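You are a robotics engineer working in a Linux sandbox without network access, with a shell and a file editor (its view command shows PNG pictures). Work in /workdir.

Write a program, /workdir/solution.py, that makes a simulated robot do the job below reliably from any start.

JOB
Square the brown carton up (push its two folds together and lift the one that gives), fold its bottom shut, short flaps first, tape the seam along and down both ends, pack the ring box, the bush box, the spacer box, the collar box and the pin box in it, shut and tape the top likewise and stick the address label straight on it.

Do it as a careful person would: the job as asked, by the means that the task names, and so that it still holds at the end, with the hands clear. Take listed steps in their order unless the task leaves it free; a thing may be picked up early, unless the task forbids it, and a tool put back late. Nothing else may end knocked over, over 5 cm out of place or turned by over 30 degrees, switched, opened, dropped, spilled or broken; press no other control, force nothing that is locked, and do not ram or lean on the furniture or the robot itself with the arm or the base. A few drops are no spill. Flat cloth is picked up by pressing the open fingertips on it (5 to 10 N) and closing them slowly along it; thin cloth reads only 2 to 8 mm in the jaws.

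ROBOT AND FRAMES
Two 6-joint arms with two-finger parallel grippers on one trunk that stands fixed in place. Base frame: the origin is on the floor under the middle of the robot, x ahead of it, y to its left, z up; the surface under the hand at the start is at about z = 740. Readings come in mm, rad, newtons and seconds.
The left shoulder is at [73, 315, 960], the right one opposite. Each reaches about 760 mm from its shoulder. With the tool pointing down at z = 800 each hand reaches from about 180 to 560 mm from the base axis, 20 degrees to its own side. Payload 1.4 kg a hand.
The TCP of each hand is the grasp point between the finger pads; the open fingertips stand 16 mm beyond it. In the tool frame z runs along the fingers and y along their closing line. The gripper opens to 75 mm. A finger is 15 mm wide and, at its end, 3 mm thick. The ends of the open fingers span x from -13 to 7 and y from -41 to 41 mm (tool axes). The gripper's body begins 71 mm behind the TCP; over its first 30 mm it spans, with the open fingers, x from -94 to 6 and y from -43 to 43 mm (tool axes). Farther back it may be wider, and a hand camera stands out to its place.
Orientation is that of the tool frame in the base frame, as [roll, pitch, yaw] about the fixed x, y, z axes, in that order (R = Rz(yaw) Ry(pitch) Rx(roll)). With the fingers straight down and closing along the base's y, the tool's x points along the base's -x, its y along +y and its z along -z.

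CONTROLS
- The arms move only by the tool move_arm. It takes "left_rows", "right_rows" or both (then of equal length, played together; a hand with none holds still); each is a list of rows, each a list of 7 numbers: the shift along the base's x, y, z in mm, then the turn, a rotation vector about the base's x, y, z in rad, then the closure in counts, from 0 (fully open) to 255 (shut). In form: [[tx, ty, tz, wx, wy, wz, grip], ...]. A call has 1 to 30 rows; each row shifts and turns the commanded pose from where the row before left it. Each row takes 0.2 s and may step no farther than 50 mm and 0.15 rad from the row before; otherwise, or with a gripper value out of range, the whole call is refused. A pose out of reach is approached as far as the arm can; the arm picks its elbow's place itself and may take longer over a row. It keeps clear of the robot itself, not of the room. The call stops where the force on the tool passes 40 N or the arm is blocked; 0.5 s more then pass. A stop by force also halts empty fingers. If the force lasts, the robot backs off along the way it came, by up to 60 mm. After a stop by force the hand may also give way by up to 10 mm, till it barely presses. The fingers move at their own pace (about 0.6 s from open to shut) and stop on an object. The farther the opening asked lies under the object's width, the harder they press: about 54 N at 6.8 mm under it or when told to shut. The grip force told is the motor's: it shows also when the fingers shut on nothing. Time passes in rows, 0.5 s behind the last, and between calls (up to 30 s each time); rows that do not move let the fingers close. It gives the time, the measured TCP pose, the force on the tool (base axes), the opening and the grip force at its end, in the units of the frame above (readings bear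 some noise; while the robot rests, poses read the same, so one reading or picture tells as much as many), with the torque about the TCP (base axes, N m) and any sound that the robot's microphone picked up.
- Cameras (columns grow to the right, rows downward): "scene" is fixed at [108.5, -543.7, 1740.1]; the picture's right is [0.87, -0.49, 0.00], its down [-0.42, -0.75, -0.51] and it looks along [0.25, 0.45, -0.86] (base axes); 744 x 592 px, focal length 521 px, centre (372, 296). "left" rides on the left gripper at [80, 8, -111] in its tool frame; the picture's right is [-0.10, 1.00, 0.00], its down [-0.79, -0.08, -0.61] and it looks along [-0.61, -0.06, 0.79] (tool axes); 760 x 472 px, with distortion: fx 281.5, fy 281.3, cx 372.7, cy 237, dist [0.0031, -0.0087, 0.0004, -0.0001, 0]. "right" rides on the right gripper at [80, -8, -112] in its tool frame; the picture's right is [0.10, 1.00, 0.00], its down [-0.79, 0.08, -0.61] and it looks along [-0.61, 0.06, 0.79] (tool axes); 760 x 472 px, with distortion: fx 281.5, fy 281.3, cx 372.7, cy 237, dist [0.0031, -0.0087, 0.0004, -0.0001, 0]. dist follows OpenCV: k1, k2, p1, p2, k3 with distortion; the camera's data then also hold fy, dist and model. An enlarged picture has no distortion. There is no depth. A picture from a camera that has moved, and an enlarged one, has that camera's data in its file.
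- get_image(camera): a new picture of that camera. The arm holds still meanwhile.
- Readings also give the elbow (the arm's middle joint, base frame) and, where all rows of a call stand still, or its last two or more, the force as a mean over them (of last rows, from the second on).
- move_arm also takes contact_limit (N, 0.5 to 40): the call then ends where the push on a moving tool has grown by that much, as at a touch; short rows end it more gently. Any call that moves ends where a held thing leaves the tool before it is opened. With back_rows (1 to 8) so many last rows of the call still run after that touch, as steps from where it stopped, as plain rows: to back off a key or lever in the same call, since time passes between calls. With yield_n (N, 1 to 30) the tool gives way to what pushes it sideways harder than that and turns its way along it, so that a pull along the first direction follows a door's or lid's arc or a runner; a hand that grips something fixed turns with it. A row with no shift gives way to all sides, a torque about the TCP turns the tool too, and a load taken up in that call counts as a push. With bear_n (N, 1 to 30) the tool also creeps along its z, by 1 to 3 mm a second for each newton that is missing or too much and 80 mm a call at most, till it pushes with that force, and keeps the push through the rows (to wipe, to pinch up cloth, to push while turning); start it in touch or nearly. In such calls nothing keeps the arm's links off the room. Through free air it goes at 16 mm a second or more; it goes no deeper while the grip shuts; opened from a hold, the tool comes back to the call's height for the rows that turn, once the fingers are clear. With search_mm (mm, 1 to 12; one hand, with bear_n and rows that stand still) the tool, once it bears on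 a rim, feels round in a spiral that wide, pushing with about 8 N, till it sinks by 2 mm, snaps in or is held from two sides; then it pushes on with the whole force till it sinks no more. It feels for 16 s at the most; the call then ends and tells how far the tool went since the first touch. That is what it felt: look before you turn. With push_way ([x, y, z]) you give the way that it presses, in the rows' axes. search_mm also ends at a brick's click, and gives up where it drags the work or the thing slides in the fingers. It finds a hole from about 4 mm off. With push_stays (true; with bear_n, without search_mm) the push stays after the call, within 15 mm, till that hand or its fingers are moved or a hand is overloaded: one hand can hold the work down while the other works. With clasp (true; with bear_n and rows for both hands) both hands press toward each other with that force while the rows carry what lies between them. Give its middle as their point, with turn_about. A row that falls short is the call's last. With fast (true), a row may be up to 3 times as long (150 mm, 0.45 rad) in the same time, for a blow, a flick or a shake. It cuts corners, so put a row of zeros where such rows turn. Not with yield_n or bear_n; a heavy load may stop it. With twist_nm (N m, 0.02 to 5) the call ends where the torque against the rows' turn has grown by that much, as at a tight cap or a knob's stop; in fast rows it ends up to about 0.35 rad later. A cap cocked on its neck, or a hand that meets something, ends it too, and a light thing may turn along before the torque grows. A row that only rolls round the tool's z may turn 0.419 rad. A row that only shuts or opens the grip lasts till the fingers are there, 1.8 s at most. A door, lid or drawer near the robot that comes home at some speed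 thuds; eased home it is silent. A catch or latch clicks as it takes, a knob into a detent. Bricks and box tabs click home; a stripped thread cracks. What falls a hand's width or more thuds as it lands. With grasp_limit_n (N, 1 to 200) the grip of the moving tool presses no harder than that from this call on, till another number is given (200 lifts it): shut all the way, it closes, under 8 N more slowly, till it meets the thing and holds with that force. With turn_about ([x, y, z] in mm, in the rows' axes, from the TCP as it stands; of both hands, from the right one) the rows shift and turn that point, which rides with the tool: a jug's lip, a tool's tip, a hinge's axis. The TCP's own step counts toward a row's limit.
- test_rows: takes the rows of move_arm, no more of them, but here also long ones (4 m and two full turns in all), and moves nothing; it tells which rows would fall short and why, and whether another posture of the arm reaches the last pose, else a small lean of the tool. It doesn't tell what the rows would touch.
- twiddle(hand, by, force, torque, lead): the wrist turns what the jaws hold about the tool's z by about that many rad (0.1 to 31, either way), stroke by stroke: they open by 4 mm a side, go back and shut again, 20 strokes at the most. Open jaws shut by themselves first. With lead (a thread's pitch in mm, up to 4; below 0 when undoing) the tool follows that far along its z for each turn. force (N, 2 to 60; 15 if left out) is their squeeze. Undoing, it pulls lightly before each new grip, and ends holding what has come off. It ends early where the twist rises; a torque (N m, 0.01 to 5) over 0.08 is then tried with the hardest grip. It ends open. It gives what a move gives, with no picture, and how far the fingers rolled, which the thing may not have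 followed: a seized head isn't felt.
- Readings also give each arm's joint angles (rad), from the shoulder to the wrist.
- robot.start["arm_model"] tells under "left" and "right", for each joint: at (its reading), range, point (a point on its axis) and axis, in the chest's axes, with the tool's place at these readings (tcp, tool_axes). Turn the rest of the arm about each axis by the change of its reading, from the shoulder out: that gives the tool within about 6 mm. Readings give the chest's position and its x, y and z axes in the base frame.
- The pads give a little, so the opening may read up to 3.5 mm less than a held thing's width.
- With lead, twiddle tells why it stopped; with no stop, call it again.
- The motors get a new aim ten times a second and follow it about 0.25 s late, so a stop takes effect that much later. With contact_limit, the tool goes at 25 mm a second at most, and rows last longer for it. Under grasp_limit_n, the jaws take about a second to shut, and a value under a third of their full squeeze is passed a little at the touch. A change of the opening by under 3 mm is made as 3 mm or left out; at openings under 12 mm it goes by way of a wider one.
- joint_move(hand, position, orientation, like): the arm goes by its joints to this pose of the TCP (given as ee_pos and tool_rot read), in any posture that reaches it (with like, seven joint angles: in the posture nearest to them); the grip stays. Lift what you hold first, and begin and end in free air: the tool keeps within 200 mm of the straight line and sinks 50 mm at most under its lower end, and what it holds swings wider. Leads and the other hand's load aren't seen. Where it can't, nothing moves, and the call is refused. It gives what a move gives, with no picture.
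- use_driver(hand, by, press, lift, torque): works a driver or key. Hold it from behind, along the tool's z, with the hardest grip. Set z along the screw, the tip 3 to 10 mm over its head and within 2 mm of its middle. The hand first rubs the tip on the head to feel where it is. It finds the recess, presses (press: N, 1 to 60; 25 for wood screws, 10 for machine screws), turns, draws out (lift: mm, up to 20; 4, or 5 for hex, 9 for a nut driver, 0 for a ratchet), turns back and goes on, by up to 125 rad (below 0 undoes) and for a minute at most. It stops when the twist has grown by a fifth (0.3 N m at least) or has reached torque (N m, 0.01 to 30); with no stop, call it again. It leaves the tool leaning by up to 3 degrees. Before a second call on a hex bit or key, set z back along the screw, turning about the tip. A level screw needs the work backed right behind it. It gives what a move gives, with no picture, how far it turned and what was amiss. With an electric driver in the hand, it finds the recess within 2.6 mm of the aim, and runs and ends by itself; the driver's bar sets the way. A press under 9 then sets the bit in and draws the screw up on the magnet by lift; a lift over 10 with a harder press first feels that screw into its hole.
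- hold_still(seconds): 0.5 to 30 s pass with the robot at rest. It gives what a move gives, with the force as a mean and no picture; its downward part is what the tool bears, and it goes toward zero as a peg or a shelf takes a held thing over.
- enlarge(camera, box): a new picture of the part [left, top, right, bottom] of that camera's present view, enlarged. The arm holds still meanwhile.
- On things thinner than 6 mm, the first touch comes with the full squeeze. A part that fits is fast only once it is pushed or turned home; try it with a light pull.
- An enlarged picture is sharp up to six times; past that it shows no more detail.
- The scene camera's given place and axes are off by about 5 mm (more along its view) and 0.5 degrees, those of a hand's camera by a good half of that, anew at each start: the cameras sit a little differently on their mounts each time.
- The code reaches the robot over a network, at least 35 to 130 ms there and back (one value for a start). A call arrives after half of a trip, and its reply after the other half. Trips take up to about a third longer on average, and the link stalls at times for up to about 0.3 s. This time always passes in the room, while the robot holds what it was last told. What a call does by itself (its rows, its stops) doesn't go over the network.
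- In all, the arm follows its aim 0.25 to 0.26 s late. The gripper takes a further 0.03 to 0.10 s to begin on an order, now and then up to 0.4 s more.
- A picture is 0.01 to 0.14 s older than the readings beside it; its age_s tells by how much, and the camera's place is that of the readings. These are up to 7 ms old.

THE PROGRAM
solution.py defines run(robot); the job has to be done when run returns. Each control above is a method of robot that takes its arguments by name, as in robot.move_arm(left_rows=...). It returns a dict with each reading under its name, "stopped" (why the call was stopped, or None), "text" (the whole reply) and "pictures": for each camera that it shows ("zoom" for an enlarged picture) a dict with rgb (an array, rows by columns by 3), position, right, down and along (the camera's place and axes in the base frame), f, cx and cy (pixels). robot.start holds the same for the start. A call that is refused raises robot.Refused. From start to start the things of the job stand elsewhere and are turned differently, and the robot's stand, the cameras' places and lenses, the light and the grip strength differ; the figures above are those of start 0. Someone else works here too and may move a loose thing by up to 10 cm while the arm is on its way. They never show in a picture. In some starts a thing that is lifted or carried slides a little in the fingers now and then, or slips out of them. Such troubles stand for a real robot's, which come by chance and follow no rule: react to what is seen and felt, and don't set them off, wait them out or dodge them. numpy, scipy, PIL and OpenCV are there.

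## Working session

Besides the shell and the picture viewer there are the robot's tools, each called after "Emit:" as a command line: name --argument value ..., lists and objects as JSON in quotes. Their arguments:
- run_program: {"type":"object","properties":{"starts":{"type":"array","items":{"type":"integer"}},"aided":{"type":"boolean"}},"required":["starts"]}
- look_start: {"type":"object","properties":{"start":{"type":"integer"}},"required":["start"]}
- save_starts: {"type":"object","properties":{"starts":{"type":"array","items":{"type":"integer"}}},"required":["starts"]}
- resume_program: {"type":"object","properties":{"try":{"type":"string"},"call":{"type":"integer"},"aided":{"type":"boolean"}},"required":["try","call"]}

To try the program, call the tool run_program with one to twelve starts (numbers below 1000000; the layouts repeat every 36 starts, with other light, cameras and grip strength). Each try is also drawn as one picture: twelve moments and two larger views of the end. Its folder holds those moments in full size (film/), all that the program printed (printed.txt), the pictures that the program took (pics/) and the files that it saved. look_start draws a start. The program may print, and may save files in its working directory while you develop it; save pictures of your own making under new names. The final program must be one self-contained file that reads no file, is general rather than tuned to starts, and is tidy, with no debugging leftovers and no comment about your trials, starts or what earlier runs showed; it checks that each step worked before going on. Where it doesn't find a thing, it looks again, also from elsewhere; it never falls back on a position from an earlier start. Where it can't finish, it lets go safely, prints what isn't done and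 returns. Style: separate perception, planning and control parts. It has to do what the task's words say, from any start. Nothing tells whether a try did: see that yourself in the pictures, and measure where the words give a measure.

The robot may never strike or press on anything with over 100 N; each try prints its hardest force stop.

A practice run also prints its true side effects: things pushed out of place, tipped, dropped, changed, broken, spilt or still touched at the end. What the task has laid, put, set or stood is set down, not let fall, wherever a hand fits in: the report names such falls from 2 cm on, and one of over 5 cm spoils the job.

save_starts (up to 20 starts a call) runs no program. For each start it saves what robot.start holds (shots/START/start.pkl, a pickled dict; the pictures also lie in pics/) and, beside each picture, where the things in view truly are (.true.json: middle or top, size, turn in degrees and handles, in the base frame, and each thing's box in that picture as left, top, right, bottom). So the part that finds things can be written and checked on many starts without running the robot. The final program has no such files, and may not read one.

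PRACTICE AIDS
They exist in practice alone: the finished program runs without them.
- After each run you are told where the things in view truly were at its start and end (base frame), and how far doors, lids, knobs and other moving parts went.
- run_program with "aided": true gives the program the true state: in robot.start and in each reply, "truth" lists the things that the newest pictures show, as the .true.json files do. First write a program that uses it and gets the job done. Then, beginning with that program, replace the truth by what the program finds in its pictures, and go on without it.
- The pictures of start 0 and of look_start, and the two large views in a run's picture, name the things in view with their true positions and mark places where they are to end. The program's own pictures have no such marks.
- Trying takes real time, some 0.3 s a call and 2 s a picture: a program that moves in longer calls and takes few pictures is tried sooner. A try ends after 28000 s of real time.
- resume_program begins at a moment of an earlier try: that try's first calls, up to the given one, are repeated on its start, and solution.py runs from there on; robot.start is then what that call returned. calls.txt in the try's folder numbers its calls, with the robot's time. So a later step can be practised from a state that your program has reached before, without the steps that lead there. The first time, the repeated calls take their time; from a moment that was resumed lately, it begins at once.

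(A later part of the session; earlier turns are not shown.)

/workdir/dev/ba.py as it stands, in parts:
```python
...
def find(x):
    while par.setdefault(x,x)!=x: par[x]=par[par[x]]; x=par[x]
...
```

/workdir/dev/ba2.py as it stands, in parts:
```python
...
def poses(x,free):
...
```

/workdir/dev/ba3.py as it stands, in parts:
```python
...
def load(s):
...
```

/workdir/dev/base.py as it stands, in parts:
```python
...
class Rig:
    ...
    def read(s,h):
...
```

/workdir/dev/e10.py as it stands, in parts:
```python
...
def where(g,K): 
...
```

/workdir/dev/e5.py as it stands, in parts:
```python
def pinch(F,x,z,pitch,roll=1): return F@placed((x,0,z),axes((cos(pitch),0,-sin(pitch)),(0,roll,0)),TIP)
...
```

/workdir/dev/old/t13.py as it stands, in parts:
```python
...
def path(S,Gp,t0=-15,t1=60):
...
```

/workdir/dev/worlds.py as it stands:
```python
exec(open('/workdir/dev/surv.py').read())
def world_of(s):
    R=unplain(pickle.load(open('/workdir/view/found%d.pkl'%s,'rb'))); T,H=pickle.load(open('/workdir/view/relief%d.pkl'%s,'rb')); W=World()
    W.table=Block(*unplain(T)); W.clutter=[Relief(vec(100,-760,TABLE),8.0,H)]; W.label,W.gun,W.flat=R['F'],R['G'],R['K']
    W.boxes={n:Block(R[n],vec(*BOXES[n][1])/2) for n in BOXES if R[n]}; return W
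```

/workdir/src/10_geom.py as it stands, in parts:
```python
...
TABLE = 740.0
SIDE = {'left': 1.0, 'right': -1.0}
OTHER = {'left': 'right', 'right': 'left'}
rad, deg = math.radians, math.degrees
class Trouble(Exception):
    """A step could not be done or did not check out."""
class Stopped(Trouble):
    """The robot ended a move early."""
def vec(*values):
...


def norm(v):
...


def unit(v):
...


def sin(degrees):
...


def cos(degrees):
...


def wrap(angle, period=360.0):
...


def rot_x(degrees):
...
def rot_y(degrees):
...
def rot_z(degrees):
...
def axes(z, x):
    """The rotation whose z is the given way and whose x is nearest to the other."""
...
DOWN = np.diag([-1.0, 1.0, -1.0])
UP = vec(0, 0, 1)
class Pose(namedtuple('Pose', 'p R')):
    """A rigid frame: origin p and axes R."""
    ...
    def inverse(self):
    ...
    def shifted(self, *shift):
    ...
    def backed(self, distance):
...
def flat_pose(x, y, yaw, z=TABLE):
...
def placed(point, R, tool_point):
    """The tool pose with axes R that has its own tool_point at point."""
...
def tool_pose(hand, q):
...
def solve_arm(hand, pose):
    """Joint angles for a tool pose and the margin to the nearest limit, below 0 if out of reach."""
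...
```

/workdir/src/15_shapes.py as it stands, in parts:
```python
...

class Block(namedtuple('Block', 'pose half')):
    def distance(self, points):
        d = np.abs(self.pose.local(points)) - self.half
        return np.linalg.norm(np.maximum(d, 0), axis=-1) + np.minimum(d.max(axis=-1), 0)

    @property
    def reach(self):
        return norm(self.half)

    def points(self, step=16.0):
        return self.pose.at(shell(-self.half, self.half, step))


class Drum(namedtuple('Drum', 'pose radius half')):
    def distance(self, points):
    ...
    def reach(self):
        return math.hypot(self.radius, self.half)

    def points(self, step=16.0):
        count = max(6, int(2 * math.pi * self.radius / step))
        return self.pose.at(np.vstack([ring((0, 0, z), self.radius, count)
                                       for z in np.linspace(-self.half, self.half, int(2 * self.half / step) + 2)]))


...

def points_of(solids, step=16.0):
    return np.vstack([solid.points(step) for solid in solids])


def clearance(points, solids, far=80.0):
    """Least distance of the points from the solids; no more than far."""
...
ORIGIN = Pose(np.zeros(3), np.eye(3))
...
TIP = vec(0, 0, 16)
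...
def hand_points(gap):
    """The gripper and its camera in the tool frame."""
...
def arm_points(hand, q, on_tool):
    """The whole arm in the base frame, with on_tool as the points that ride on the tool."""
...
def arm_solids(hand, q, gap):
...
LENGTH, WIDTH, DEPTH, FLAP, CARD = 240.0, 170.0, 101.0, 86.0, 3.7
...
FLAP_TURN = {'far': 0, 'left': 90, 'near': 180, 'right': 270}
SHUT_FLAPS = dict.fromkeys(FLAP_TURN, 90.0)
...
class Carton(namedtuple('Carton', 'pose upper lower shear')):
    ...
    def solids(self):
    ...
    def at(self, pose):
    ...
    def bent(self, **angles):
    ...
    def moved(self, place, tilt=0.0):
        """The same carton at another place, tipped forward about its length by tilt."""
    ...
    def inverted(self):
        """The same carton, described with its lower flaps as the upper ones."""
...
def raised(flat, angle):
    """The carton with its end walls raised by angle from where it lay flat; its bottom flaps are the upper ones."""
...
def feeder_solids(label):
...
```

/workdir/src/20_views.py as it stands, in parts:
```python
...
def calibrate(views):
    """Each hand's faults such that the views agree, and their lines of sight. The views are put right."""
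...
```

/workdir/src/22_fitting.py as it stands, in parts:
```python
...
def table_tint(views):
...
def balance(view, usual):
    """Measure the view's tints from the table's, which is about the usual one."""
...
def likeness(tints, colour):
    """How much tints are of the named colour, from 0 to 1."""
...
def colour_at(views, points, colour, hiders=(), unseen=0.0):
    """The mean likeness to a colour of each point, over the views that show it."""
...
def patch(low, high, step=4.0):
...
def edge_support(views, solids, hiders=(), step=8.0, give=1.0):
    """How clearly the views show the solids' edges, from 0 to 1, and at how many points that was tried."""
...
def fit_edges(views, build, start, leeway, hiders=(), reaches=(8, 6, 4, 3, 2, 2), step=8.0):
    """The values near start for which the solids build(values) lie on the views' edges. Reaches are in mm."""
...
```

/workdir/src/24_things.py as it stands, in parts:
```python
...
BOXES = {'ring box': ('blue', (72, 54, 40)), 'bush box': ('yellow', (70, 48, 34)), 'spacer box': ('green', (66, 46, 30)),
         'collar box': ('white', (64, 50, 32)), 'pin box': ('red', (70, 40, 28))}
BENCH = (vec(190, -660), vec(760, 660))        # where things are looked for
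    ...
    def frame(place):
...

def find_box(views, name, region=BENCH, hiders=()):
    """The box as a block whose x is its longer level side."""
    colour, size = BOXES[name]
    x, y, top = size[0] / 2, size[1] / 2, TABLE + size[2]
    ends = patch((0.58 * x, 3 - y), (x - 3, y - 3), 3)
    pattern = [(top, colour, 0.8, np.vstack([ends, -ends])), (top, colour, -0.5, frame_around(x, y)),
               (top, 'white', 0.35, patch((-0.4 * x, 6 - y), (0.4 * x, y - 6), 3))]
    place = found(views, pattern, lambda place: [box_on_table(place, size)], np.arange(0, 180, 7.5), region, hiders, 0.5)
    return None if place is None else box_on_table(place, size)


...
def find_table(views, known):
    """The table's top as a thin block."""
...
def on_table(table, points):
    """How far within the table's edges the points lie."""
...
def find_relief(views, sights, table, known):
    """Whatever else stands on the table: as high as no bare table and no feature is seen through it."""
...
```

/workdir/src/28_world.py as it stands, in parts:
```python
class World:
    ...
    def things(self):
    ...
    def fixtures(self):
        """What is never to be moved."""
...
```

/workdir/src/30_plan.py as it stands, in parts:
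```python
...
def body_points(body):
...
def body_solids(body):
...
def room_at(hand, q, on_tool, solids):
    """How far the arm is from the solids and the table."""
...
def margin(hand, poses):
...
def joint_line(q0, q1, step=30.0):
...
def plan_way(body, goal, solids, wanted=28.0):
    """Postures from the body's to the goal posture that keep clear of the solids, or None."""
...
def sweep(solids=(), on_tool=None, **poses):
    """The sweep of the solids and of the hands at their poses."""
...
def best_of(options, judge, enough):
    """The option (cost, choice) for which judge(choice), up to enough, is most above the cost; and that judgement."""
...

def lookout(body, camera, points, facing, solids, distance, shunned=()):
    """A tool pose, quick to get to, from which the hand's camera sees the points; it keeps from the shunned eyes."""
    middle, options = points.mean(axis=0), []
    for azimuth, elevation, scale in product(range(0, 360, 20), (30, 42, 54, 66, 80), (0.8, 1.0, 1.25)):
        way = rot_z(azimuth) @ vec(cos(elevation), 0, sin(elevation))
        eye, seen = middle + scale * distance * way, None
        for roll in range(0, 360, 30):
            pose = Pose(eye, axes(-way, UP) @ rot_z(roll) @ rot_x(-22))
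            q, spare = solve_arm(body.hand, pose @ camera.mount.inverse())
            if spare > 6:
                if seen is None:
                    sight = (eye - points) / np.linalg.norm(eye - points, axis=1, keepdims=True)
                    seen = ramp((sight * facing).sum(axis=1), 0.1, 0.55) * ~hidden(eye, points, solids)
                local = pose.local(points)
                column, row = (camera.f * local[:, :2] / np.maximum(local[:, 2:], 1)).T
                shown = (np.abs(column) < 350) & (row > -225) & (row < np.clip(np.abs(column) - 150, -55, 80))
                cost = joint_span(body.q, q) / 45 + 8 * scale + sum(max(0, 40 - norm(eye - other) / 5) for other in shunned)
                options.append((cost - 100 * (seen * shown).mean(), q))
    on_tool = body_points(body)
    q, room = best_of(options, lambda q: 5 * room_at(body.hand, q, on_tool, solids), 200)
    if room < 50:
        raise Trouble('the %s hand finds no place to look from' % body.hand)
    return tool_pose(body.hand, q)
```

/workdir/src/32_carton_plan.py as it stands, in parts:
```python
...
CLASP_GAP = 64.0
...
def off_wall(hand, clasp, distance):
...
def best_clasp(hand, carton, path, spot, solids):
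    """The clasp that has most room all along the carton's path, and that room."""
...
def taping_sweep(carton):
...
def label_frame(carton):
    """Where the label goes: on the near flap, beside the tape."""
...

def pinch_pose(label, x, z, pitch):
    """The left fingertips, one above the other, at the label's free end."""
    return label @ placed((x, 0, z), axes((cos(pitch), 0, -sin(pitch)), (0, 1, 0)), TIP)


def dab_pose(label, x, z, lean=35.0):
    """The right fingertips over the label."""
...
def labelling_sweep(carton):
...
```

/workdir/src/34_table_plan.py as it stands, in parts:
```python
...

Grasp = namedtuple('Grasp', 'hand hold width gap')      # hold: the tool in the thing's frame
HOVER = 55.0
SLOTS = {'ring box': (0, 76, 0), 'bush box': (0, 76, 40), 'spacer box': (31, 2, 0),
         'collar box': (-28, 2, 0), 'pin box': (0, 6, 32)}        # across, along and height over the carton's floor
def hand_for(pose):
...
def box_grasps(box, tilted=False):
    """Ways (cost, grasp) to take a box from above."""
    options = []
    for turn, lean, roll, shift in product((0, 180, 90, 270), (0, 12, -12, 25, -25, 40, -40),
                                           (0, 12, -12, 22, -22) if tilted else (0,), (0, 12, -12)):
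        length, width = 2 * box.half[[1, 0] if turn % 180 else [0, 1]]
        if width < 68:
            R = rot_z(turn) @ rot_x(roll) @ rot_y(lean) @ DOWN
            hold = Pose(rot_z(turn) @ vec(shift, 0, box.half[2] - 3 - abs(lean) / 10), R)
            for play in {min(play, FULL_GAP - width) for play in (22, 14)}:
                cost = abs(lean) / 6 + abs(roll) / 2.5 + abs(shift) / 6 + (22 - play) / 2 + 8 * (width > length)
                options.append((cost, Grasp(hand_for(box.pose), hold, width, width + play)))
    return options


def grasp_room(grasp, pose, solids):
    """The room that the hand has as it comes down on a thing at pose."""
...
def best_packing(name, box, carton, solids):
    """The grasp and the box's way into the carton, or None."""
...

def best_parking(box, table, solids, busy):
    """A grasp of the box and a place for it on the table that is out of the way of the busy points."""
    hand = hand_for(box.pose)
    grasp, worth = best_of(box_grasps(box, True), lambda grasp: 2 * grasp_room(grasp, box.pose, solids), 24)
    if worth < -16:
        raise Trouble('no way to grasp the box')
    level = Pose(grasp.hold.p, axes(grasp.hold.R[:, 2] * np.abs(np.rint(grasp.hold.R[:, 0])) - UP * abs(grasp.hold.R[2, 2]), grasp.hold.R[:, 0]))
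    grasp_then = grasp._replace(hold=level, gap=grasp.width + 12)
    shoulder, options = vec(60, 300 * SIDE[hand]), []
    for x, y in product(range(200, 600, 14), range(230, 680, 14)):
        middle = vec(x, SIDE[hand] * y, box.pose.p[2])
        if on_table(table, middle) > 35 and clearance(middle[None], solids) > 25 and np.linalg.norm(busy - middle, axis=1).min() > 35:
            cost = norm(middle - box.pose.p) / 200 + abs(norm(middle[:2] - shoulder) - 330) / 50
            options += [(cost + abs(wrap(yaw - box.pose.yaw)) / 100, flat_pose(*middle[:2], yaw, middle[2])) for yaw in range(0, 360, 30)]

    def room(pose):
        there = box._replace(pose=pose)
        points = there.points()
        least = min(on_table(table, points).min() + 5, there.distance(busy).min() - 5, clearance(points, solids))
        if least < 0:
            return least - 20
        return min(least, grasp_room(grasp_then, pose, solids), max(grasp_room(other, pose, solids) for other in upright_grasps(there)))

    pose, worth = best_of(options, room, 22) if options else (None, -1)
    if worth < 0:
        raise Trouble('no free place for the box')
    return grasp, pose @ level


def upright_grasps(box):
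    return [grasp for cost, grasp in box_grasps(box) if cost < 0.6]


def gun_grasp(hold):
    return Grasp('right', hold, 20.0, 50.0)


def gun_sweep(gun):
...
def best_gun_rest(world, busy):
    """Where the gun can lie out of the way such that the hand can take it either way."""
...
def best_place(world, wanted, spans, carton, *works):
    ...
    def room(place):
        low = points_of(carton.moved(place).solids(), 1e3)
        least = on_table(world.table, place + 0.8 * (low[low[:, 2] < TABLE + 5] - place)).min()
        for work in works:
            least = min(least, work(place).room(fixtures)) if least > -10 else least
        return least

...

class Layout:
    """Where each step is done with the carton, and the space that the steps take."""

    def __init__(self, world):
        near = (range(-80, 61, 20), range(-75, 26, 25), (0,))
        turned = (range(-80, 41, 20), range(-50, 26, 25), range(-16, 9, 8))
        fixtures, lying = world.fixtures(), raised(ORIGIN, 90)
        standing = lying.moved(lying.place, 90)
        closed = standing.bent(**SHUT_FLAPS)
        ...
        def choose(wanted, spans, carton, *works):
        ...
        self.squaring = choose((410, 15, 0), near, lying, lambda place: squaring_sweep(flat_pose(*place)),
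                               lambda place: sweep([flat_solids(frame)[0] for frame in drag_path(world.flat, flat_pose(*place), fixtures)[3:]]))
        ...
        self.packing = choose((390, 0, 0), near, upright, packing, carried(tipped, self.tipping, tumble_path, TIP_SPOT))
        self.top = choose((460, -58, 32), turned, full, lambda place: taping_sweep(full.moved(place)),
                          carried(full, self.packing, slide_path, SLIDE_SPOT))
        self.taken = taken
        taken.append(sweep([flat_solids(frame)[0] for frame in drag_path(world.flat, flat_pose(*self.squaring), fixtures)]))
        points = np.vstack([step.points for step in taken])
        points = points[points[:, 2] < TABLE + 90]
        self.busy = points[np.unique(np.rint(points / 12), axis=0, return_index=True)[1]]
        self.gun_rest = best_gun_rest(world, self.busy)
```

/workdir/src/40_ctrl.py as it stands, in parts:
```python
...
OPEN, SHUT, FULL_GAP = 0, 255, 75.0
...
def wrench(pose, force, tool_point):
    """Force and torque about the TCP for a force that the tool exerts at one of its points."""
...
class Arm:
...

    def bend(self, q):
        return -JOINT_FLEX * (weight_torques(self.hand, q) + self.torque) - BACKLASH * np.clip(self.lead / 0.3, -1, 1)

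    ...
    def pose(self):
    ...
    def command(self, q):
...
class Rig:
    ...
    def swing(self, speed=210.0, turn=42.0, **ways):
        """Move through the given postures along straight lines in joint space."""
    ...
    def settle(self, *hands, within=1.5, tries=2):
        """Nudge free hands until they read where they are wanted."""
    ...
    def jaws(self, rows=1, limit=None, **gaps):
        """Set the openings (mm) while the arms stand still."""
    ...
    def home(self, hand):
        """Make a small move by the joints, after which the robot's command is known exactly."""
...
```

```bash
cd /workdir; python3 - <<'E'
p='src/34_table_plan.py'; s=open(p).read()
s=s.replace("""        self.taken = taken
""","""        self.labelling = choose(self.top, (range(-80, 21, 20), range(-25, 51, 25), range(-32, 1, 8)), full,
                                lambda place: labelling_sweep(full.moved(place)))
        self.open_carton = upright.moved(self.packing).bent(left=-66, right=-66)
        self.taken = taken
""")
open(p,'w').write(s)
E
cat >> dev/worlds.py <<'E'
def layout_of(s,W,fresh=False):
    f='/workdir/view/layout%d.pkl'%s
    if fresh or not os.path.exists(f): pickle.dump(Layout(W),open(f,'wb'))
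    return pickle.load(open(f,'rb'))
E
cat > dev/t26.py <<'E'
exec(open('/workdir/dev/worlds.py').read())
for s in map(int,sys.argv[1:]):
    W=world_of(s); L=layout_of(s,W); F=W.fixtures(); t=time.time()
    print(s,'top',L.top,'label',L.labelling,L.taken[-2].spare.round(),round(clearance(L.taken[-2].points,F)),'gun home',round(gun_sweep(W.gun).spare), round(margin('right',[(W.gun@CARRY_GRASP).backed(h) for h in (0,70)])))
    busy=np.vstack([L.busy,gun_sweep(L.gun_rest).points])
    for n,b in list(W.boxes.items()):
        t=time.time(); d=b.distance(busy).min(); pk=best_packing(n,b,L.open_carton,W.solids('carton','gun',n))
        print('   ',n,b.pose.p[:2].astype(int),int(b.pose.yaw),'busy %.0f'%d,'pack',pk is not None,end=' ')
        if d<12 or pk is None:
            try:
                g,P=best_parking(b,W.table,W.solids(n),busy); print('park',P.p[:2].astype(int),'lean %.0f'%deg(math.acos(-g.hold.R[2,2])),'room %.0f'%grasp_room(g,b.pose,W.solids(n)),end=' ')
                lv=Pose(g.hold.p,g.hold.R); W.boxes[n]=b._replace(pose=flat_pose(*P.p[:2],(P@g.hold.inverse()).yaw,b.pose.p[2])); print('then',best_packing(n,W.boxes[n],L.open_carton,W.solids('carton','gun',n)) is not None,end=' ')
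            except Trouble as e: print('TROUBLE',e,end=' ')
        print('%.0fs'%(time.time()-t),flush=True)
E
(python3 dev/t26.py 0 1 4 8 > /tmp/a.txt 2>&1 &  python3 dev/t26.py 9 13 16 23 > /tmp/b.txt 2>&1; wait); cat /tmp/a.txt /tmp/b.txt
```

```text
0 top [440 -58  32] label [420 -58  24] 10.0 46 gun home -55 41
    ring box [438 290] 39 busy -3 pack True park [284 538] lean 25 room 15 then True 2s
    bush box [297 280] 166 busy -13 pack True park [536 230] lean 0 room 35 then True 5s
    spacer box [415 411] 96 busy 52 pack True 1s
    collar box [336 443] 12 busy 52 pack True 0s
    pin box [ 387 -508] 138 busy -0 pack True park [ 410 -426] lean 0 room 17 then True 1s
1 top [460 -58  32] label [440 -33  24] 8.0 62 gun home -43 25
    ring box [452 308] 90 busy -5 pack True park [368 536] lean 0 room 10 then True 1s
    bush box [362 420] 71 busy 31 pack True 0s
    spacer box [532 293] 159 busy 7 pack True park [530 352] lean 25 room 19 then True 7s
    collar box [456 403] 94 busy 40 pack True 0s
    pin box [ 512 -493] 125 busy 21 pack True 0s
4 top [460 -58  32] label [420 -58  24] 10.0 46 gun home -61 37
    ring box [322 339] 96 busy 2 pack True park [354 454] lean 0 room 34 then True 1s
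    bush box [438 394] 155 busy 68 pack True 0s
    spacer box [445 260] 55 busy -13 pack True park [312 356] lean 0 room 13 then True 8s
    collar box [538 402] 74 busy 81 pack True 0s
    pin box [ 421 -490] 127 busy -8 pack True park [ 480 -454] lean 0 room 30 then True 1s
8 top [440 -58  24] label [420 -58  24] 10.0 43 gun home -61 41
    ring box [253 133] 122 busy -8 pack False park [242 272] lean 0 room 28 then True 7s
    bush box [313 394] 159 busy 43 pack True 0s
    spacer box [218 371] 118 busy 53 pack False park [228 440] lean 0 room 15 then True 14s
    collar box [246 530] 16 busy 177 pack True 0s
    pin box [ 304 -453] 41 busy -8 pack True park [ 368 -440] lean 0 room 36 then True 0s
9 top [440 -58  24] label [420 -58  24] 10.0 43 gun home -53 40
    ring box [270 283] 83 busy 10 pack True park [256 538] lean 0 room 13 then True 1s
    bush box [249 417] 70 busy 111 pack True 0s
    spacer box [360 286] 61 busy 15 pack True 0s
    collar box [352 405] 132 busy 63 pack True 0s
    pin box [ 413 -453] 8 busy 33 pack True 0s
13 top [440 -33  24] label [440 -33  24] 8.0 39 gun home -56 45
    ring box [382 314] 168 busy -6 pack True park [368 370] lean 12 room 14 then True 2s
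    bush box [216 467] 62 busy 85 pack True 0s
    spacer box [550 210] 62 busy 0 pack True park [245 572] lean 0 room 12 then True 4s
    collar box [403 469] 5 busy 109 pack False park [301 460] lean 12 room 15 then True 13s
    pin box [ 333 -389] 6 busy 32 pack True 0s
16 top [440 -58  32] label [420 -58  24] 10.0 46 gun home -58 43
    ring box [308 401] 88 busy 45 pack True 0s
    bush box [233 362] 89 busy 57 pack True 0s
    spacer box [568 187] 73 busy 41 pack True 0s
    collar box [409 294] 81 busy 6 pack False park [234 527] lean 0 room 0 then True 8s
    pin box [ 319 -476] 99 busy -0 pack True park [ 354 -454] lean 0 room 36 then True 0s
23 top [440 -58  24] label [420 -58  24] 10.0 46 gun home -49 42
    ring box [257 208] 5 busy -11 pack False park [228 258] lean 0 room 12 then True 7s
    bush box [260 458] 128 busy 45 pack True 0s
    spacer box [399 241] 61 busy -10 pack True park [410 314] lean 0 room 23 then True 9s
    collar box [297 319] 1 busy -9 pack True park [242 370] lean 0 room 26 then True 6s
    pin box [ 308 -513] 41 busy -6 pack True park [ 354 -496] lean 0 room 35 then True 1s
```

```bash
cd /workdir; cat > dev/t25.py <<'E'
exec(open('/workdir/dev/worlds.py').read())
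standing=raised(ORIGIN,90).moved(vec(0,0,0),90); closed=standing.bent(**SHUT_FLAPS); full=closed.moved(closed.place,180).inverted().bent(**SHUT_FLAPS)
for pl in ((460,-58,32),(440,-58,32),(440,-58,24),(440,-33,24),(420,-30,10),(400,-30,0),(400,-60,0),(450,-40,0)):
    L=label_frame(full.moved(vec(*pl))); print(pl,end=': ')
    for h,p in [('left',pinch_pose(L,*p)) for p in ((-42,70,20),(-42,8,28),(-130,40,28))]+[('right',dab_pose(L,x,z)) for x,z in ((100,60),(42,0),(-38,0))]:
        q,m=solve_arm(h,p); print('%.0f'%m,q.astype(int) if m<12 else '',end='; ')
    print()
for s in (0,1,4,8,9,13,16,23,14,22):
    W=world_of(s); print(s,W.label.p.astype(int),int(W.label.yaw),[(int(solve_arm('left',pinch_pose(W.label,x,z,20))[1])) for x,z in ((-85,2),(-42,-2),(-100,12),(-150,20),(-190,50))],solve_arm('left',pinch_pose(W.label,-150,20,20))[0].astype(int),[int(room_at('left',solve_arm('left',pinch_pose(W.label,x,z,20))[0],hand_points(26),W.solids('feeder','carton',*BOXES))) for x,z in ((-85,2),(-42,-2),(-100,12),(-150,20),(-190,50))])
E
python3 dev/t25.py
```

```text
(460, -58, 32): 24 ; 23 ; 16 ; -10 [   9   52   44   97   57 -116]; 9 [  16   45   70   74   56 -108]; 22 ; 
(440, -58, 32): 25 ; 24 ; 13 ; -4 [  10   45   57   91   57 -116]; 10 [  17   40   78   70   56 -107]; 23 ; 
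(440, -58, 24): 20 ; 17 ; 12 ; 7 [   9   36   71   81   56 -107]; 20 ; 34 ; 
(440, -33, 24): 18 ; 15 ; 9 [  29   -1  162  -37   58 -109]; 8 [  13   37   70   79   55 -103]; 24 ; 37 ; 
(420, -30, 10): 5 [  29    9  148  -38   43 -112]; -0 [  31   19  147  -37   48 -118]; -18 [  14    1  152  -12   36 -135]; 28 ; 45 ; 52 ; 
(400, -30, 0): -9 [  24    9  144  -23   31 -126]; -15 [  26   18  143  -22   37 -133]; -44 [   8    8  140   14   29 -161]; 41 ; 58 ; 61 ; 
(400, -60, 0): -3 [  30   12  142  -29   35 -120]; -9 [  31   21  141  -27   41 -127]; -32 [  15    8  142    2   31 -149]; 37 ; 56 ; 60 ; 
(450, -40, 0): -11 [  22   18  132  -16   29 -129]; -18 [  24   25  130  -14   36 -136]; -43 [   9   17  128   17   29 -161]; 35 ; 53 ; 55 ; 
0 [541 343 815] 0 [-5, 3, -6, -22, -27] [   0   44  176 -110   90  -89] [37, 55, 41, 25, 44]
1 [649 277 815] 0 [20, 26, 19, 12, 15] [ 15  36 149 -75 104 -84] [60, 56, 64, 64, 67]
4 [592 276 815] -9 [6, 14, 5, -4, -1] [  3  36 165 -92  83 -92] [58, 56, 54, 46, 60]
8 [455 372 815] -7 [-31, -16, -33, -58, -24] [ -45   79  187 -146   41 -114] [3, 6, 8, 1, 1]
9 [517 341 815] -8 [-11, -1, -12, -29, -25] [ -19   50  179 -117   63 -100] [23, 36, 23, 20, 34]
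13 [513 378 815] 0 [-13, -2, -14, -37, -116] [ -14   55  180 -125   76  -94] [22, 35, 21, 20, -15]
16 [499 305 815] 6 [-9, 0, -9, -21, -11] [  31   45  178 -109  125  -75] [22, 34, 22, 17, 31]
23 [517 272 815] -8 [-13, -2, -15, -39, -134] [  10   56  180 -127   92  -89] [22, 35, 21, 20, -26]
14 [652 363 815] 1 [18, 25, 18, 10, 12] [ -2  36 151 -77  88 -90] [60, 45, 64, 64, 67]
22 [555 291 815] 1 [1, 9, 0, -9, -5] [ 19  37 170 -97 110 -82] [38, 56, 44, 29, 49]
```

```bash
cd /workdir; cat > dev/t25.py <<'E'
exec(open('/workdir/dev/worlds.py').read())
standing=raised(ORIGIN,90).moved(vec(0,0,0),90); closed=standing.bent(**SHUT_FLAPS); full=closed.moved(closed.place,180).inverted().bent(**SHUT_FLAPS)
def pp(label,x,z,pitch,psi): return label@placed((x,0,z),rot_y(pitch)@rot_z(psi)@axes((1,0,0),(0,1,0)),TIP)
def dp(label,x,z,lean,psi,roll): return label@placed((x,0,z),rot_z(psi)@axes((-sin(lean),0,-cos(lean)),(1,0,0))@rot_z(roll),TIP)
PS=(-55,-40,-20,0,20,40,55)
for pl in ((460,-58,32),(440,-58,24),(420,-30,10),(400,-30,0)):
    L=label_frame(full.moved(vec(*pl))); print(pl,end=': ')
    for psi in PS: print(psi,'%.0f'%margin('left',[pp(L,*p,psi) for p in ((-42,70,20),(-42,8,28),(-100,25,28))]),end='; ')
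    print('| dab',end=' ')
    for psi,roll in ((0,0),(-25,0),(-40,0),(-25,20),(-25,-20)): print('%.0f'%margin('right',[dp(L,x,z,35,psi,roll) for x,z in ((70,50),(42,0),(-38,0))]),end='; ')
    print()
for s in (0,1,4,8,9,13,16,23,14,22):
    W=world_of(s); print(s,W.label.p.astype(int),int(W.label.yaw),end=': ')
    for psi in PS:
        line=[pp(W.label,x,z,20,psi) for x,z in ((-42,-2),(-100,12),(-135,25),(-135,70))]+[pp(W.label,-42,0,20,psi).backed(40)]
        print(psi,'%.0f/%.0f'%(margin('left',line),min(room_at('left',solve_arm('left',p)[0],hand_points(26),W.solids('feeder','carton',*BOXES)) for p in line)),end='; ')
    print()
E
python3 dev/t25.py
```

```text
(460, -58, 32): -55 -62; -40 -15; -20 11; 0 21; 20 25; 40 31; 55 24; | dab -1; 24; 39; 22; 15; 
(440, -58, 24): -55 -52; -40 -42; -20 -2; 0 14; 20 18; 40 26; 55 29; | dab 13; 36; 49; 34; 27; 
(420, -30, 10): -55 -38; -40 -48; -20 -48; 0 -10; 20 7; 40 10; 55 5; | dab 34; 54; 53; 52; 52; 
(400, -30, 0): -55 -48; -40 -31; -20 -60; 0 -32; 20 -4; 40 5; 55 -8; | dab 46; 49; 46; 50; 46; 
0 [541 343 815] 0: -55 -57/1; -40 -4/12; -20 -2/29; 0 -13/33; 20 -0/40; 40 23/30; 55 12/19; 
1 [649 277 815] 0: -55 10/11; -40 21/22; -20 13/54; 0 17/57; 20 29/44; 40 23/30; 55 11/19; 
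4 [592 276 815] -9: -55 -61/14; -40 -2/20; -20 13/43; 0 2/54; 20 6/44; 40 21/30; 55 16/19; 
8 [455 372 815] -7: -55 -22/-5; -40 -51/8; -20 -39/11; 0 -46/7; 20 -81/6; 40 -34/-4; 55 -2/10; 
9 [517 341 815] -8: -55 -44/-17; -40 -61/16; -20 -0/29; 0 -19/24; 20 -24/21; 40 -5/26; 55 14/19; 
13 [513 378 815] 0: -55 -58/-8; -40 -37/12; -20 2/29; 0 -24/22; 20 -16/24; 40 8/30; 55 14/19; 
16 [499 305 815] 6: -55 -7/4; -40 -17/19; -20 -43/17; 0 -13/22; 20 13/32; 40 14/30; 55 9/19; 
23 [517 272 815] -8: -55 -62/12; -40 -11/13; -20 -11/29; 0 -26/22; 20 -6/27; 40 19/30; 55 11/19; 
14 [652 363 815] 1: -55 -22/8; -40 10/12; -20 20/29; 0 15/45; 20 20/44; 40 33/30; 55 17/19; 
22 [555 291 815] 1: -55 -5/11; -40 7/12; -20 -9/29; 0 -3/44; 20 18/44; 40 18/30; 55 9/19; 
```

```bash
cd /workdir; python3 - <<'E'
p='src/15_shapes.py'; s=open(p).read()
s=s.replace('''class Block(namedtuple('Block', 'pose half')):
''','''CORNERS = np.array(list(product((-1.0, 1.0), repeat=3)))


class Block(namedtuple('Block', 'pose half')):
''')
s=s.replace('''        return norm(self.half)

''','''        return norm(self.half)

    @property
    def corners(self):
        return self.pose.at(CORNERS * self.half)

''')
s=s.replace('''        return math.hypot(self.radius, self.half)

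''','''        return math.hypot(self.radius, self.half)

    @property
    def corners(self):
        return self.points(2.1 * self.half if self.half < 20 else 30.0)

''')
s=s.replace('''def points_of(solids''','''def seen_from(frame, solids):
    return [solid._replace(pose=frame.inverse() @ solid.pose) for solid in solids]


def points_of(solids''')
s=s.replace('''        return self.points(2.1 * self.half if self.half < 20 else 30.0)''','''        return self.points(30.0)''')
open(p,'w').write(s)

p='src/32_carton_plan.py'; s=open(p).read()
i=s.index('def pinch_pose')
s=s[:i]+'''Pinch = namedtuple('Pinch', 'pitch skew')
PINCH_AT = -44.0
PEEL_WAY = ((-62, 8), (-90, 30), (-108, 70), (-108, 110))


def pinch_pose(label, x, z, pinch):
    """The left fingertips, one above the other, at the label's free end."""
    return label @ placed((x, 0, z), rot_y(pinch.pitch) @ rot_z(pinch.skew) @ axes((1, 0, 0), (0, 1, 0)), TIP)


def peeling_line(label, pinch):
    around = pinch_pose(label, PINCH_AT, -1, pinch)
    return [pinch_pose(label, PINCH_AT - 38, 2, pinch), around] + [pinch_pose(label, x, z, pinch) for x, z in PEEL_WAY]


def best_pinch(label, solids):
    """How the left hand can best take the label from its feeder."""
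    on_tool = hand_points(26)
    options = [(skew / 10 + (pitch - 20) / 3, Pinch(pitch, skew)) for skew, pitch in product((0, 15, 28, 38, 45), (20, 26, 32, 38))]

    def room(pinch):
        postures = [solve_arm('left', pose) for pose in peeling_line(label, pinch)]
        return min(min(2.5 * spare, room_at('left', q, on_tool, solids)) for q, spare in postures)

    return best_of(options, room, 22)[0]


def dab_pose(label, x, z):
    """The right fingertips over the label."""
    return label @ placed((x, 0, z), rot_z(-22) @ axes((-sin(35), 0, -cos(35)), (1, 0, 0)), TIP)


def labelling_sweep(carton):
    label = label_frame(carton)
    return sweep(left=[pinch_pose(label, x, z, Pinch(28, 20)) for x, z in ((PINCH_AT, 70), (PINCH_AT, 8), (-100, 25))],
                 right=[dab_pose(label, x, z) for x, z in ((70, 50), (42, 0), (-38, 0))])
'''
open(p,'w').write(s)

p='src/34_table_plan.py'; s=open(p).read()
s=s.replace("""Grasp = namedtuple('Grasp', 'hand hold width gap')      # hold: the tool in the thing's frame""",
"""Grasp = namedtuple('Grasp', 'hand hold held width gap')     # the tool in the thing's frame, before and after it shuts""")
s=s.replace("""            R = rot_z(turn) @ rot_x(roll) @ rot_y(lean) @ DOWN
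            hold = Pose(rot_z(turn) @ vec(shift, 0, box.half[2] - 3 - abs(lean) / 10), R)
""","""            point = rot_z(turn) @ vec(shift, 0, box.half[2] - 3 - abs(lean) / 10)
            hold, held = (Pose(point, rot_z(turn) @ rot_x(angle) @ rot_y(lean) @ DOWN) for angle in (roll, 0))
""")
s=s.replace("Grasp(hand_for(box.pose), hold, width, width + play)","Grasp(hand_for(box.pose), hold, held, width, width + play)")
i=s.index('def best_parking'); j=s.index('def upright_grasps')
s=s[:i]+'''def best_grasp(box, solids):
    """The grasp of a box that has most room, and that room."""
    grasp, worth = best_of(box_grasps(box, True), lambda grasp: 2 * grasp_room(grasp, box.pose, solids), 24)
    return grasp, worth / 2


def best_parking(box, grasp, table, solids, busy):
    """A frame for the grasped box on the table that is out of the way of the busy points."""
    grasp = grasp._replace(hold=grasp.held, gap=grasp.width + 12)
    side, height, options = SIDE[grasp.hand], TABLE + box.half[2], []
    for x, y in product(range(200, 600, 14), range(230, 680, 14)):
        middle = vec(x, side * y, height)
        if on_table(table, middle) > 35 and clearance(middle[None], solids) > 25 and np.linalg.norm(busy - middle, axis=1).min() > 35:
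            cost = norm(middle - box.pose.p) / 200 + abs(math.hypot(x - 60, y - 300) - 330) / 50
            options += [(cost + abs(wrap(yaw - box.pose.yaw)) / 100, flat_pose(x, side * y, yaw, height)) for yaw in range(0, 360, 30)]

    def room(pose):
        there = box._replace(pose=pose)
        points = there.points()
        least = min(on_table(table, points).min() + 5, there.distance(busy).min() - BERTH, clearance(points, solids))
        if least < 0:
            return least - 20
        return min(least + 6, grasp_room(grasp, pose, solids), max(grasp_room(other, pose, solids) for other in upright_grasps(there)))

    pose, worth = best_of(options, room, 22) if options else (None, -1)
    if worth < 0:
        raise Trouble('no free place for the box')
    return pose


'''+s[j:]
s=s.replace("HOVER = 55.0\n","HOVER, BERTH = 55.0, 10.0\n")
s=s.replace("return Grasp('right', hold, 20.0, 50.0)","return Grasp('right', hold, hold, 20.0, 50.0)")
s=s.replace("""        self.labelling = choose(self.top, (range(-80, 21, 20), range(-25, 51, 25), range(-32, 1, 8)), full,
                                lambda place: labelling_sweep(full.moved(place)))
""","")
s=s.replace("""turned, full, lambda place: taping_sweep(full.moved(place)),""","""turned, full, lambda place: taping_sweep(full.moved(place)) | labelling_sweep(full.moved(place)),""")
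s=s.replace("        self.taken = taken\n","")
s=s.replace("""        points = np.vstack([step.points for step in taken])
        points = points[points[:, 2] < TABLE + 90]
        self.busy = points[np.unique(np.rint(points / 12), axis=0, return_index=True)[1]]
        self.gun_rest = best_gun_rest(world, self.busy)
""","""        self.gun_rest = best_gun_rest(world, low_points(taken))
        self.busy = low_points(taken + [gun_sweep(self.gun_rest)])
""")
s=s.replace('''class Layout:''','''def low_points(sweeps):
    """The sweeps' points near the table, thinned out."""
    points = np.vstack([step.points for step in sweeps])
    points = points[points[:, 2] < TABLE + 90]
    return points[np.unique(np.rint(points / 12), axis=0, return_index=True)[1]]


class Layout:''')
s=s.replace("low = points_of(carton.moved(place).solids(), 1e3)","low = np.vstack([panel.corners for panel in carton.moved(place).solids()])")
open(p,'w').write(s)
E
cat > src/26_carton.py <<'E'


# =============================================================================
# Perception: the opened carton
# =============================================================================

SHRINK = 4


def outline(view, solids):
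    """Where the solids are in a view made smaller by SHRINK."""
    mask = np.zeros((view.rgb.shape[0] // SHRINK, view.rgb.shape[1] // SHRINK), np.uint8)
    for solid in solids:
        local = view.pose.local(solid.corners)
        if local[:, 2].max() > 20:
            pixels = (view.centre + 0.5 + view.f * local[:, :2] / np.maximum(local[:, 2:], 20)) / SHRINK - 0.5
            cv2.fillConvexPoly(mask, cv2.convexHull(np.int32(8 * pixels)), 1, shift=3)
    return mask


def card_map(view):
    """Above 0 where the view shows card or tape, below 0 where it shows something else."""
    card = (np.maximum(likeness(view.tints, 'card'), likeness(view.tints, 'tape')) - 0.5) * view.usable
    blocked = cv2.dilate(outline(view, view.arms), np.ones((3, 3)))
    return cv2.resize(card, blocked.shape[::-1], interpolation=cv2.INTER_AREA) * (1 - blocked)


def climb(worth, start, steps):
    """The values near start at which worth is highest."""
    values, best = start, worth(start)
    for scale in (1, 1, 0.5, 0.5, 0.25):
        for step in np.diag(scale * steps)[steps > 0]:
            for way in (step, -step):
                before = best
                while (trial := worth(values + way)) > best:
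                    values, best = values + way, trial
                if best > before:
                    break
    return values


def find_carton(views, guesses, loose, hiders=()):
    """The carton that the views show, near one of the guesses, and how well it fits, from 0 to 1.

    Loose tells by how many degrees the shear and the upper flaps may be off; the others are about as guessed."""
    maps = [card_map(view) for view in views]

    def overlap(carton):
        solids = carton.solids()
        return sum(float((card * outline(view, solids)).sum()) for view, card in zip(views, maps))

    guess = max(guesses, key=overlap)
    start = np.r_[guess.place, guess.shear, [guess.upper[name] for name in FLAP_TURN], 0, 0, 0]
    leeway = np.r_[25, 25, 8, [loose.get(name, 1.5) for name in ('shear', *FLAP_TURN)], 1.5, 0.5, 0.5]

    def build(values):
        carton = guess._replace(shear=values[3]).moved(values[:3]).bent(**dict(zip(FLAP_TURN, values[4:8])))
        return carton.at(Pose(carton.pose.p + values[8] * UP, rot_x(values[9]) @ rot_y(values[10]) @ carton.pose.R))

    steps = np.r_[10, 10, 4, np.where(leeway[3:8] > 2, leeway[3:8] / 2, 0), 0, 0, 0]
    rough = climb(lambda values: overlap(build(values)) - 3 * (((values - start) / leeway) ** 2).sum(), start, steps)
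    carton = build(fit_edges(views, lambda values: build(values).solids(), rough, leeway, hiders, (6, 4, 3, 2, 2), 12.0))
    inside = np.concatenate([card[outline(view, carton.solids()) > 0] for view, card in zip(views, maps)])
    brown = (inside > 0).sum() / (np.count_nonzero(inside) + 50)
    return carton, min(edge_support(views, carton.solids(), hiders, 12.0)[0] / 0.6, brown)


def tape_points(carton):
    """Points where the tape belongs: along the seam, down the left end and down the right end."""
    seam, face = carton.seam, LENGTH / 2 + 2.7
    ends = [seam.at(np.array([(side * face, w, -z) for w in (-8, 0, 8) for z in range(12, 37, 4)])) for side in (1, -1)]
    return [seam.at(patch((-112, -8), (112, 8), 8))] + ends
E
cat > src/50_moves.py <<'E'


# =============================================================================
# Control: moves that know the room
# =============================================================================

def pressing(force, tool_point=TIP):
    return lambda pose: wrench(pose, force, tool_point)


class Mover:
    """Moves the arms among the things on the table."""

    def __init__(self, rig, world):
        self.rig, self.world = rig, world

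    def around(self, hand, *left_out):
        """What a hand has to keep clear of."""
        return self.world.solids(*left_out) + body_solids(self.rig[OTHER[hand]].body)

    def travel(self, **goals):
        """Take free hands to their goals by ways that touch nothing."""
        rig = self.rig
        postures = {hand: solve_arm(hand, goal)[0] for hand, goal in goals.items()}
        if len(goals) == 2:
            ways = {hand: plan_way(rig[hand].body, q, self.world.solids()) for hand, q in postures.items()}
            if all(ways.values()) and self.keep_apart(ways):
                return self.check(rig.swing(**ways))
        for hand in sorted(goals, key=lambda hand: -room_at(hand, postures[hand], body_points(rig[hand].body), self.around(hand))):
            way = (plan_way(rig[hand].body, postures[hand], self.around(hand))
                   or plan_way(rig[hand].body, postures[hand], self.around(hand), 10.0))
            if not way:
                raise Trouble('no free way for the %s hand' % hand)
            self.check(rig.swing(**{hand: way}))

    def keep_apart(self, ways):
        """Whether the arms stay apart if they go their ways at once."""
        lines = {}
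        for hand, way in ways.items():
            body = self.rig[hand].body
            lines[hand] = [body._replace(q=q) for a, b in zip([body.q] + way, way) for q in joint_line(a, b)]
        on_tool = body_points(lines['left'][0])
        for share in np.linspace(0, 0.999, 14):
            left, right = (lines[hand][int(share * len(lines[hand]))] for hand in SIDE)
            if clearance(arm_points('left', left.q, on_tool), body_solids(right)) < 35:
                return False
        return True

    def move(self, *arguments, **routes):
        self.check(self.rig.move(*arguments, **routes))

    def check(self, went_through):
        if not went_through:
            raise Stopped(self.rig.stopped)

    def back_off(self, hand):
        """Take a hand away from whatever it is close to."""
        arm, solids = self.rig[hand], self.around(hand)
        on_tool = body_points(arm.body)

        def room(pose):
            q, spare = solve_arm(hand, pose)
            return min(room_at(hand, q, on_tool, solids), 25) + 3 * min(spare - 2, 0)

        if room(arm.aim) < 20:
            ways = [unit(way) for way in product((-1, 0, 1), (-1, 0, 1), (0, 1)) if any(way)] + [-arm.aim.R[:, 2]]
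            way = max(ways, key=lambda way: sum(room(arm.aim.shifted(far * way)) for far in (8, 16, 30, 50)) - 3 * way @ arm.aim.R[:, 2])
            self.rig.move(50, **{hand: arm.aim.shifted(50 * way)})

    def recover(self):
        """Get both hands into free air and in step with the robot's command."""
        for hand in SIDE:
            self.back_off(hand)
        for hand in SIDE:
            if not self.rig[hand].homed:
                self.rig.home(hand)

    def carry(self, path, spot, squeeze=9.0):
        """Clasp the carton's end walls between the hands and take it along the path."""
        rig, carton = self.rig, self.world.carton
        clasps = {}
        for hand in SIDE:
            clasps[hand], room = best_clasp(hand, carton, path, spot, self.world.solids('carton'))
            if room < -12:
                raise Trouble('the %s hand cannot clasp the carton' % hand)

        def both(*frames, off=0.0):
            return {hand: [frame @ off_wall(hand, clasp, off) for frame in frames] for hand, clasp in clasps.items()}

        def squeezing(hand):
            inward = clasps[hand].R.T @ vec(0, -SIDE[hand] * squeeze, 0)
            return lambda pose: wrench(pose, pose.R @ inward + 0.6 * UP, TIP)

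        push = {hand: squeezing(hand) for hand in SIDE}
        rig.jaws(left=CLASP_GAP, right=CLASP_GAP)
        self.travel(**{hand: poses[0] for hand, poses in both(path[0], off=28).items()})
        self.move(60, **both(path[0], off=7))
        rig.settle(*SIDE)
        self.move(30, push=push, rest=2, **both(path[0]))
        self.move(85, 25, push=push, **both(*path[1:-1]))
        self.move(35, 20, push=push, **both(path[-1]))
        self.world.carton = carton.at(path[-1])
        self.move(30, rest=1, **both(path[-1], off=3))
        self.move(80, **both(path[-1], off=28))
E
cat > src/55_eyes.py <<'E'


# =============================================================================
# Control: looking at things
# =============================================================================

SURVEY = ((35, 7, 84, 76, 86, -18), (30, -14, 129, 9, 114, -64), (21, -10, 103, 49, 81, -11), (10, 5, 135, -35, 75, 100),
          (-7, 18, 82, 74, 122, 98), (2, 11, 72, 75, 91, 2), (2, -2, 100, 80, 90, -2), (4, 23, 70, 78, 58, -77),
          (-8, 33, 59, 71, 83, -58), (-20, 2, 130, -15, 55, -100), (-45, 20, 68, 74, 75, -97), (-46, 6, 100, 70, 45, -64),
          (-29, 11, 76, 73, 85, -14), (-38, 3, 96, 78, 90, -20), (-39, -16, 125, 27, 43, 41))     # postures over the table
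ASIDE = vec(-45, 10, 95, 45, 88, 50)
SEARCH_SPOTS = [vec(x, y, TABLE + 20) for x in (330, 540) for y in (-480, -250, 0, 250, 480)]


def region_around(point, reach):
    return point[:2] - reach, point[:2] + reach


class Eyes:
    """Points the hands' cameras at things and keeps the world up to date."""

    def __init__(self, mover):
        self.mover, self.rig, self.world = mover, mover.rig, mover.world
        self.lenses, self.usual = {}, {}        # each hand's camera, and the table's tint in its pictures

    def survey(self):
        """Look over the whole table, learn the arms' faults from the pictures and find everything."""
        rig, world, views = self.rig, self.world, []
        for left, right in zip(SURVEY, SURVEY[::-1]):
            self.mover.travel(left=tool_pose('left', vec(*left)), right=tool_pose('right', vec(*right)))
            views += rig.look(*SIDE)
        faults, sights = calibrate(views)
        for hand in SIDE:
            rig[hand].correct(faults[hand])
            own = [view for view in views if view.hand == hand]
            self.lenses[hand], self.usual[hand] = Lens(own[0].mount, own[0].f), table_tint(own)
        for i, view in enumerate(views):
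            other = views[i ^ 1]
            view.arms = arm_solids(other.hand, other.read + faults[other.hand][:6], FULL_GAP)
            balance(view, self.usual[view.hand])
        world.flat = self.search('flat carton', find_flat, views)
        world.label = self.search('label', find_label, views)
        world.gun = self.search('tape gun', find_gun, views)
        feeder = feeder_solids(world.label)
        boxes = {name: find_box(views, name, hiders=feeder) for name in BOXES}
        world.boxes = {name: box for name, box in boxes.items() if box}
        known = [solid for solids in world.things().values() for solid in solids]
        world.table = find_table(views, known)
        world.clutter = [find_relief(views, sights, world.table, known)]
        for name in BOXES.keys() - world.boxes.keys():
            world.boxes[name] = self.search(name, lambda views: find_box(views, name, hiders=feeder))

    def look(self, *hands):
        views = self.rig.look(*hands)
        for view in views:
            view.arms = body_solids(self.rig[OTHER[view.hand]].body)
            balance(view, self.usual[view.hand])
        return views

    def watch(self, points, facing, distance, hands, earlier=()):
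        """Views of the points from places other than those of the earlier views."""
        rig, goals, shunned = self.rig, {}, [view.pose.p for view in earlier]
        bodies = {hand: rig[hand].body for hand in SIDE}
        for hand in hands:
            solids = self.world.solids() + (body_solids(bodies[OTHER[hand]]) if OTHER[hand] in goals or len(hands) == 1 else [])
            goals[hand] = lookout(bodies[hand], self.lenses[hand], points, facing, solids, distance, shunned)
            bodies[hand] = bodies[hand]._replace(q=solve_arm(hand, goals[hand])[0])
            shunned.append((goals[hand] @ self.lenses[hand].mount).p)
        self.mover.travel(**goals)
        return self.look(*hands)

    def free_hands(self):
        return [hand for hand in SIDE if not self.rig[hand].carried]

    def watch_spot(self, spot, reach=70.0, earlier=()):
        """A view from above of the place round a spot."""
        hands = sorted(self.free_hands(), key=lambda hand: -SIDE[hand] * spot[1])[:1]
        return self.watch(spot + patch((-reach, -reach), (reach, reach), reach / 2), UP, 210 + reach, hands, earlier)

    def search(self, name, find, views=(), near=None):
        """What find makes of the views, or else of more views from all over the table."""
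        thing, views = views and find(views), []
        for spot in sorted(SEARCH_SPOTS, key=lambda spot: -spot[1] if near is None else norm(spot - near)):
            if thing:
                break
            views += self.watch_spot(spot, 110)
            thing = find(views[-3:])
        if not thing:
            raise Trouble('the %s is not to be seen' % name)
        return thing

    def locate(self, name, find, spot, reach, views=()):
        """What find(views, region) makes of the place where a thing was last seen, or else of the whole table."""
        views = list(views)
        for _ in range(3):
            thing = views and find(views, region_around(spot, 130))
            if thing:
                return thing
            views += self.watch_spot(spot, reach, views)
        return self.search(name, lambda views: find(views, BENCH), views, spot)

    def locate_box(self, name, views=()):
        world = self.world
        hiders = [solid for solid in world.solids(name) if not isinstance(solid, Relief)]
        world.boxes[name] = self.locate(name, lambda views, region: find_box(views, name, region, hiders),
                                        world.boxes[name].pose.p, 70, views)

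    def locate_gun(self):
        self.world.gun = self.locate('tape gun', find_gun, self.world.gun.at(70, 0, 0), 100)

    def locate_label(self):
        self.world.label = self.locate('label', find_label, self.world.label.p, 70)

    def locate_flat(self):
        middle = self.world.flat.at(0, -85, 0)
        views = self.watch(self.world.flat.at(patch((-135, -290), (135, 120), 45)), UP, 380, SIDE)
        self.world.flat = self.locate('flat carton', find_flat, middle, 150, views)
        self.check_boxes(views)

    def locate_carton(self, *guesses, **loose):
        """Find the opened carton near one of the guesses. Gives the views that showed it."""
        world, views = self.world, []
        guesses = guesses or [world.carton]
        points = np.vstack([panel.corners[::2] for panel in world.carton.solids()])
        middle = world.carton.pose.p
        facing = (points - middle) / np.linalg.norm(points - middle, axis=1, keepdims=True) + 0.7 * UP
        hiders = [solid for solid in world.solids('carton') if not isinstance(solid, Relief)]
        for attempt in range(3):
            views += self.watch(points + 0.06 * (points - middle), facing, 380, self.free_hands(), views)
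            carton, fit = find_carton(views, guesses, loose, hiders)
            if fit > 0.6:
                world.flat, world.carton = None, carton
                self.check_boxes(views)
                return views
            if not attempt:
                guesses = [guess.moved(guess.place + shift) for guess in guesses[::1 + len(guesses) // 4]
                           for shift in product((0, -50, 50), (0, -50, 50), (0, -20, 20))]
        raise Trouble('the carton is not as expected')

    def check_boxes(self, views):
        """Find anew each box that the views do not show where it was."""
        for name, box in list(self.world.boxes.items()):
            hiders = [solid for solid in self.world.solids(name) if not isinstance(solid, Relief)]
            if colour_at(views, box.pose.at(box_ends(box.half)), BOXES[name][0], hiders, 1.0).mean() < 0.35:
                self.locate_box(name)
E
python3 - <<'E'
p='/workdir/src/24_things.py'; s=open(p).read()
s=s.replace('''def find_box(views''','''def box_ends(half):
    """Points on the coloured ends of a box's top."""
    x, y, z = half
    end = patch((0.58 * x, 3 - y), (x - 3, y - 3), 3)
    return np.vstack([end, -end]) + z * UP


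def find_box(views''')
s=s.replace('''    ends = patch((0.58 * x, 3 - y), (x - 3, y - 3), 3)
    pattern = [(top, colour, 0.8, np.vstack([ends, -ends])),''','''    pattern = [(top, colour, 0.8, box_ends((x, y, 0))),''')
open(p,'w').write(s)
p='/workdir/src/30_plan.py'; s=open(p).read()
s=s.replace('''def lookout(body, camera,''','''Lens = namedtuple('Lens', 'mount f')


def lookout(body, camera,''')
open(p,'w').write(s)
p='/workdir/src/40_ctrl.py'; s=open(p).read()
s=s.replace('''    def bend(self, q):''','''    def correct(self, fault):
        """Take on newly learnt faults; the arm stays where it is."""
        self.aim = tool_pose(self.hand, solve_arm(self.hand, self.aim)[0] + fault[:6] - self.fault[:6])
        self.fault = fault

    def bend(self, q):''')
open(p,'w').write(s)
E
```

```text
(no output)
```

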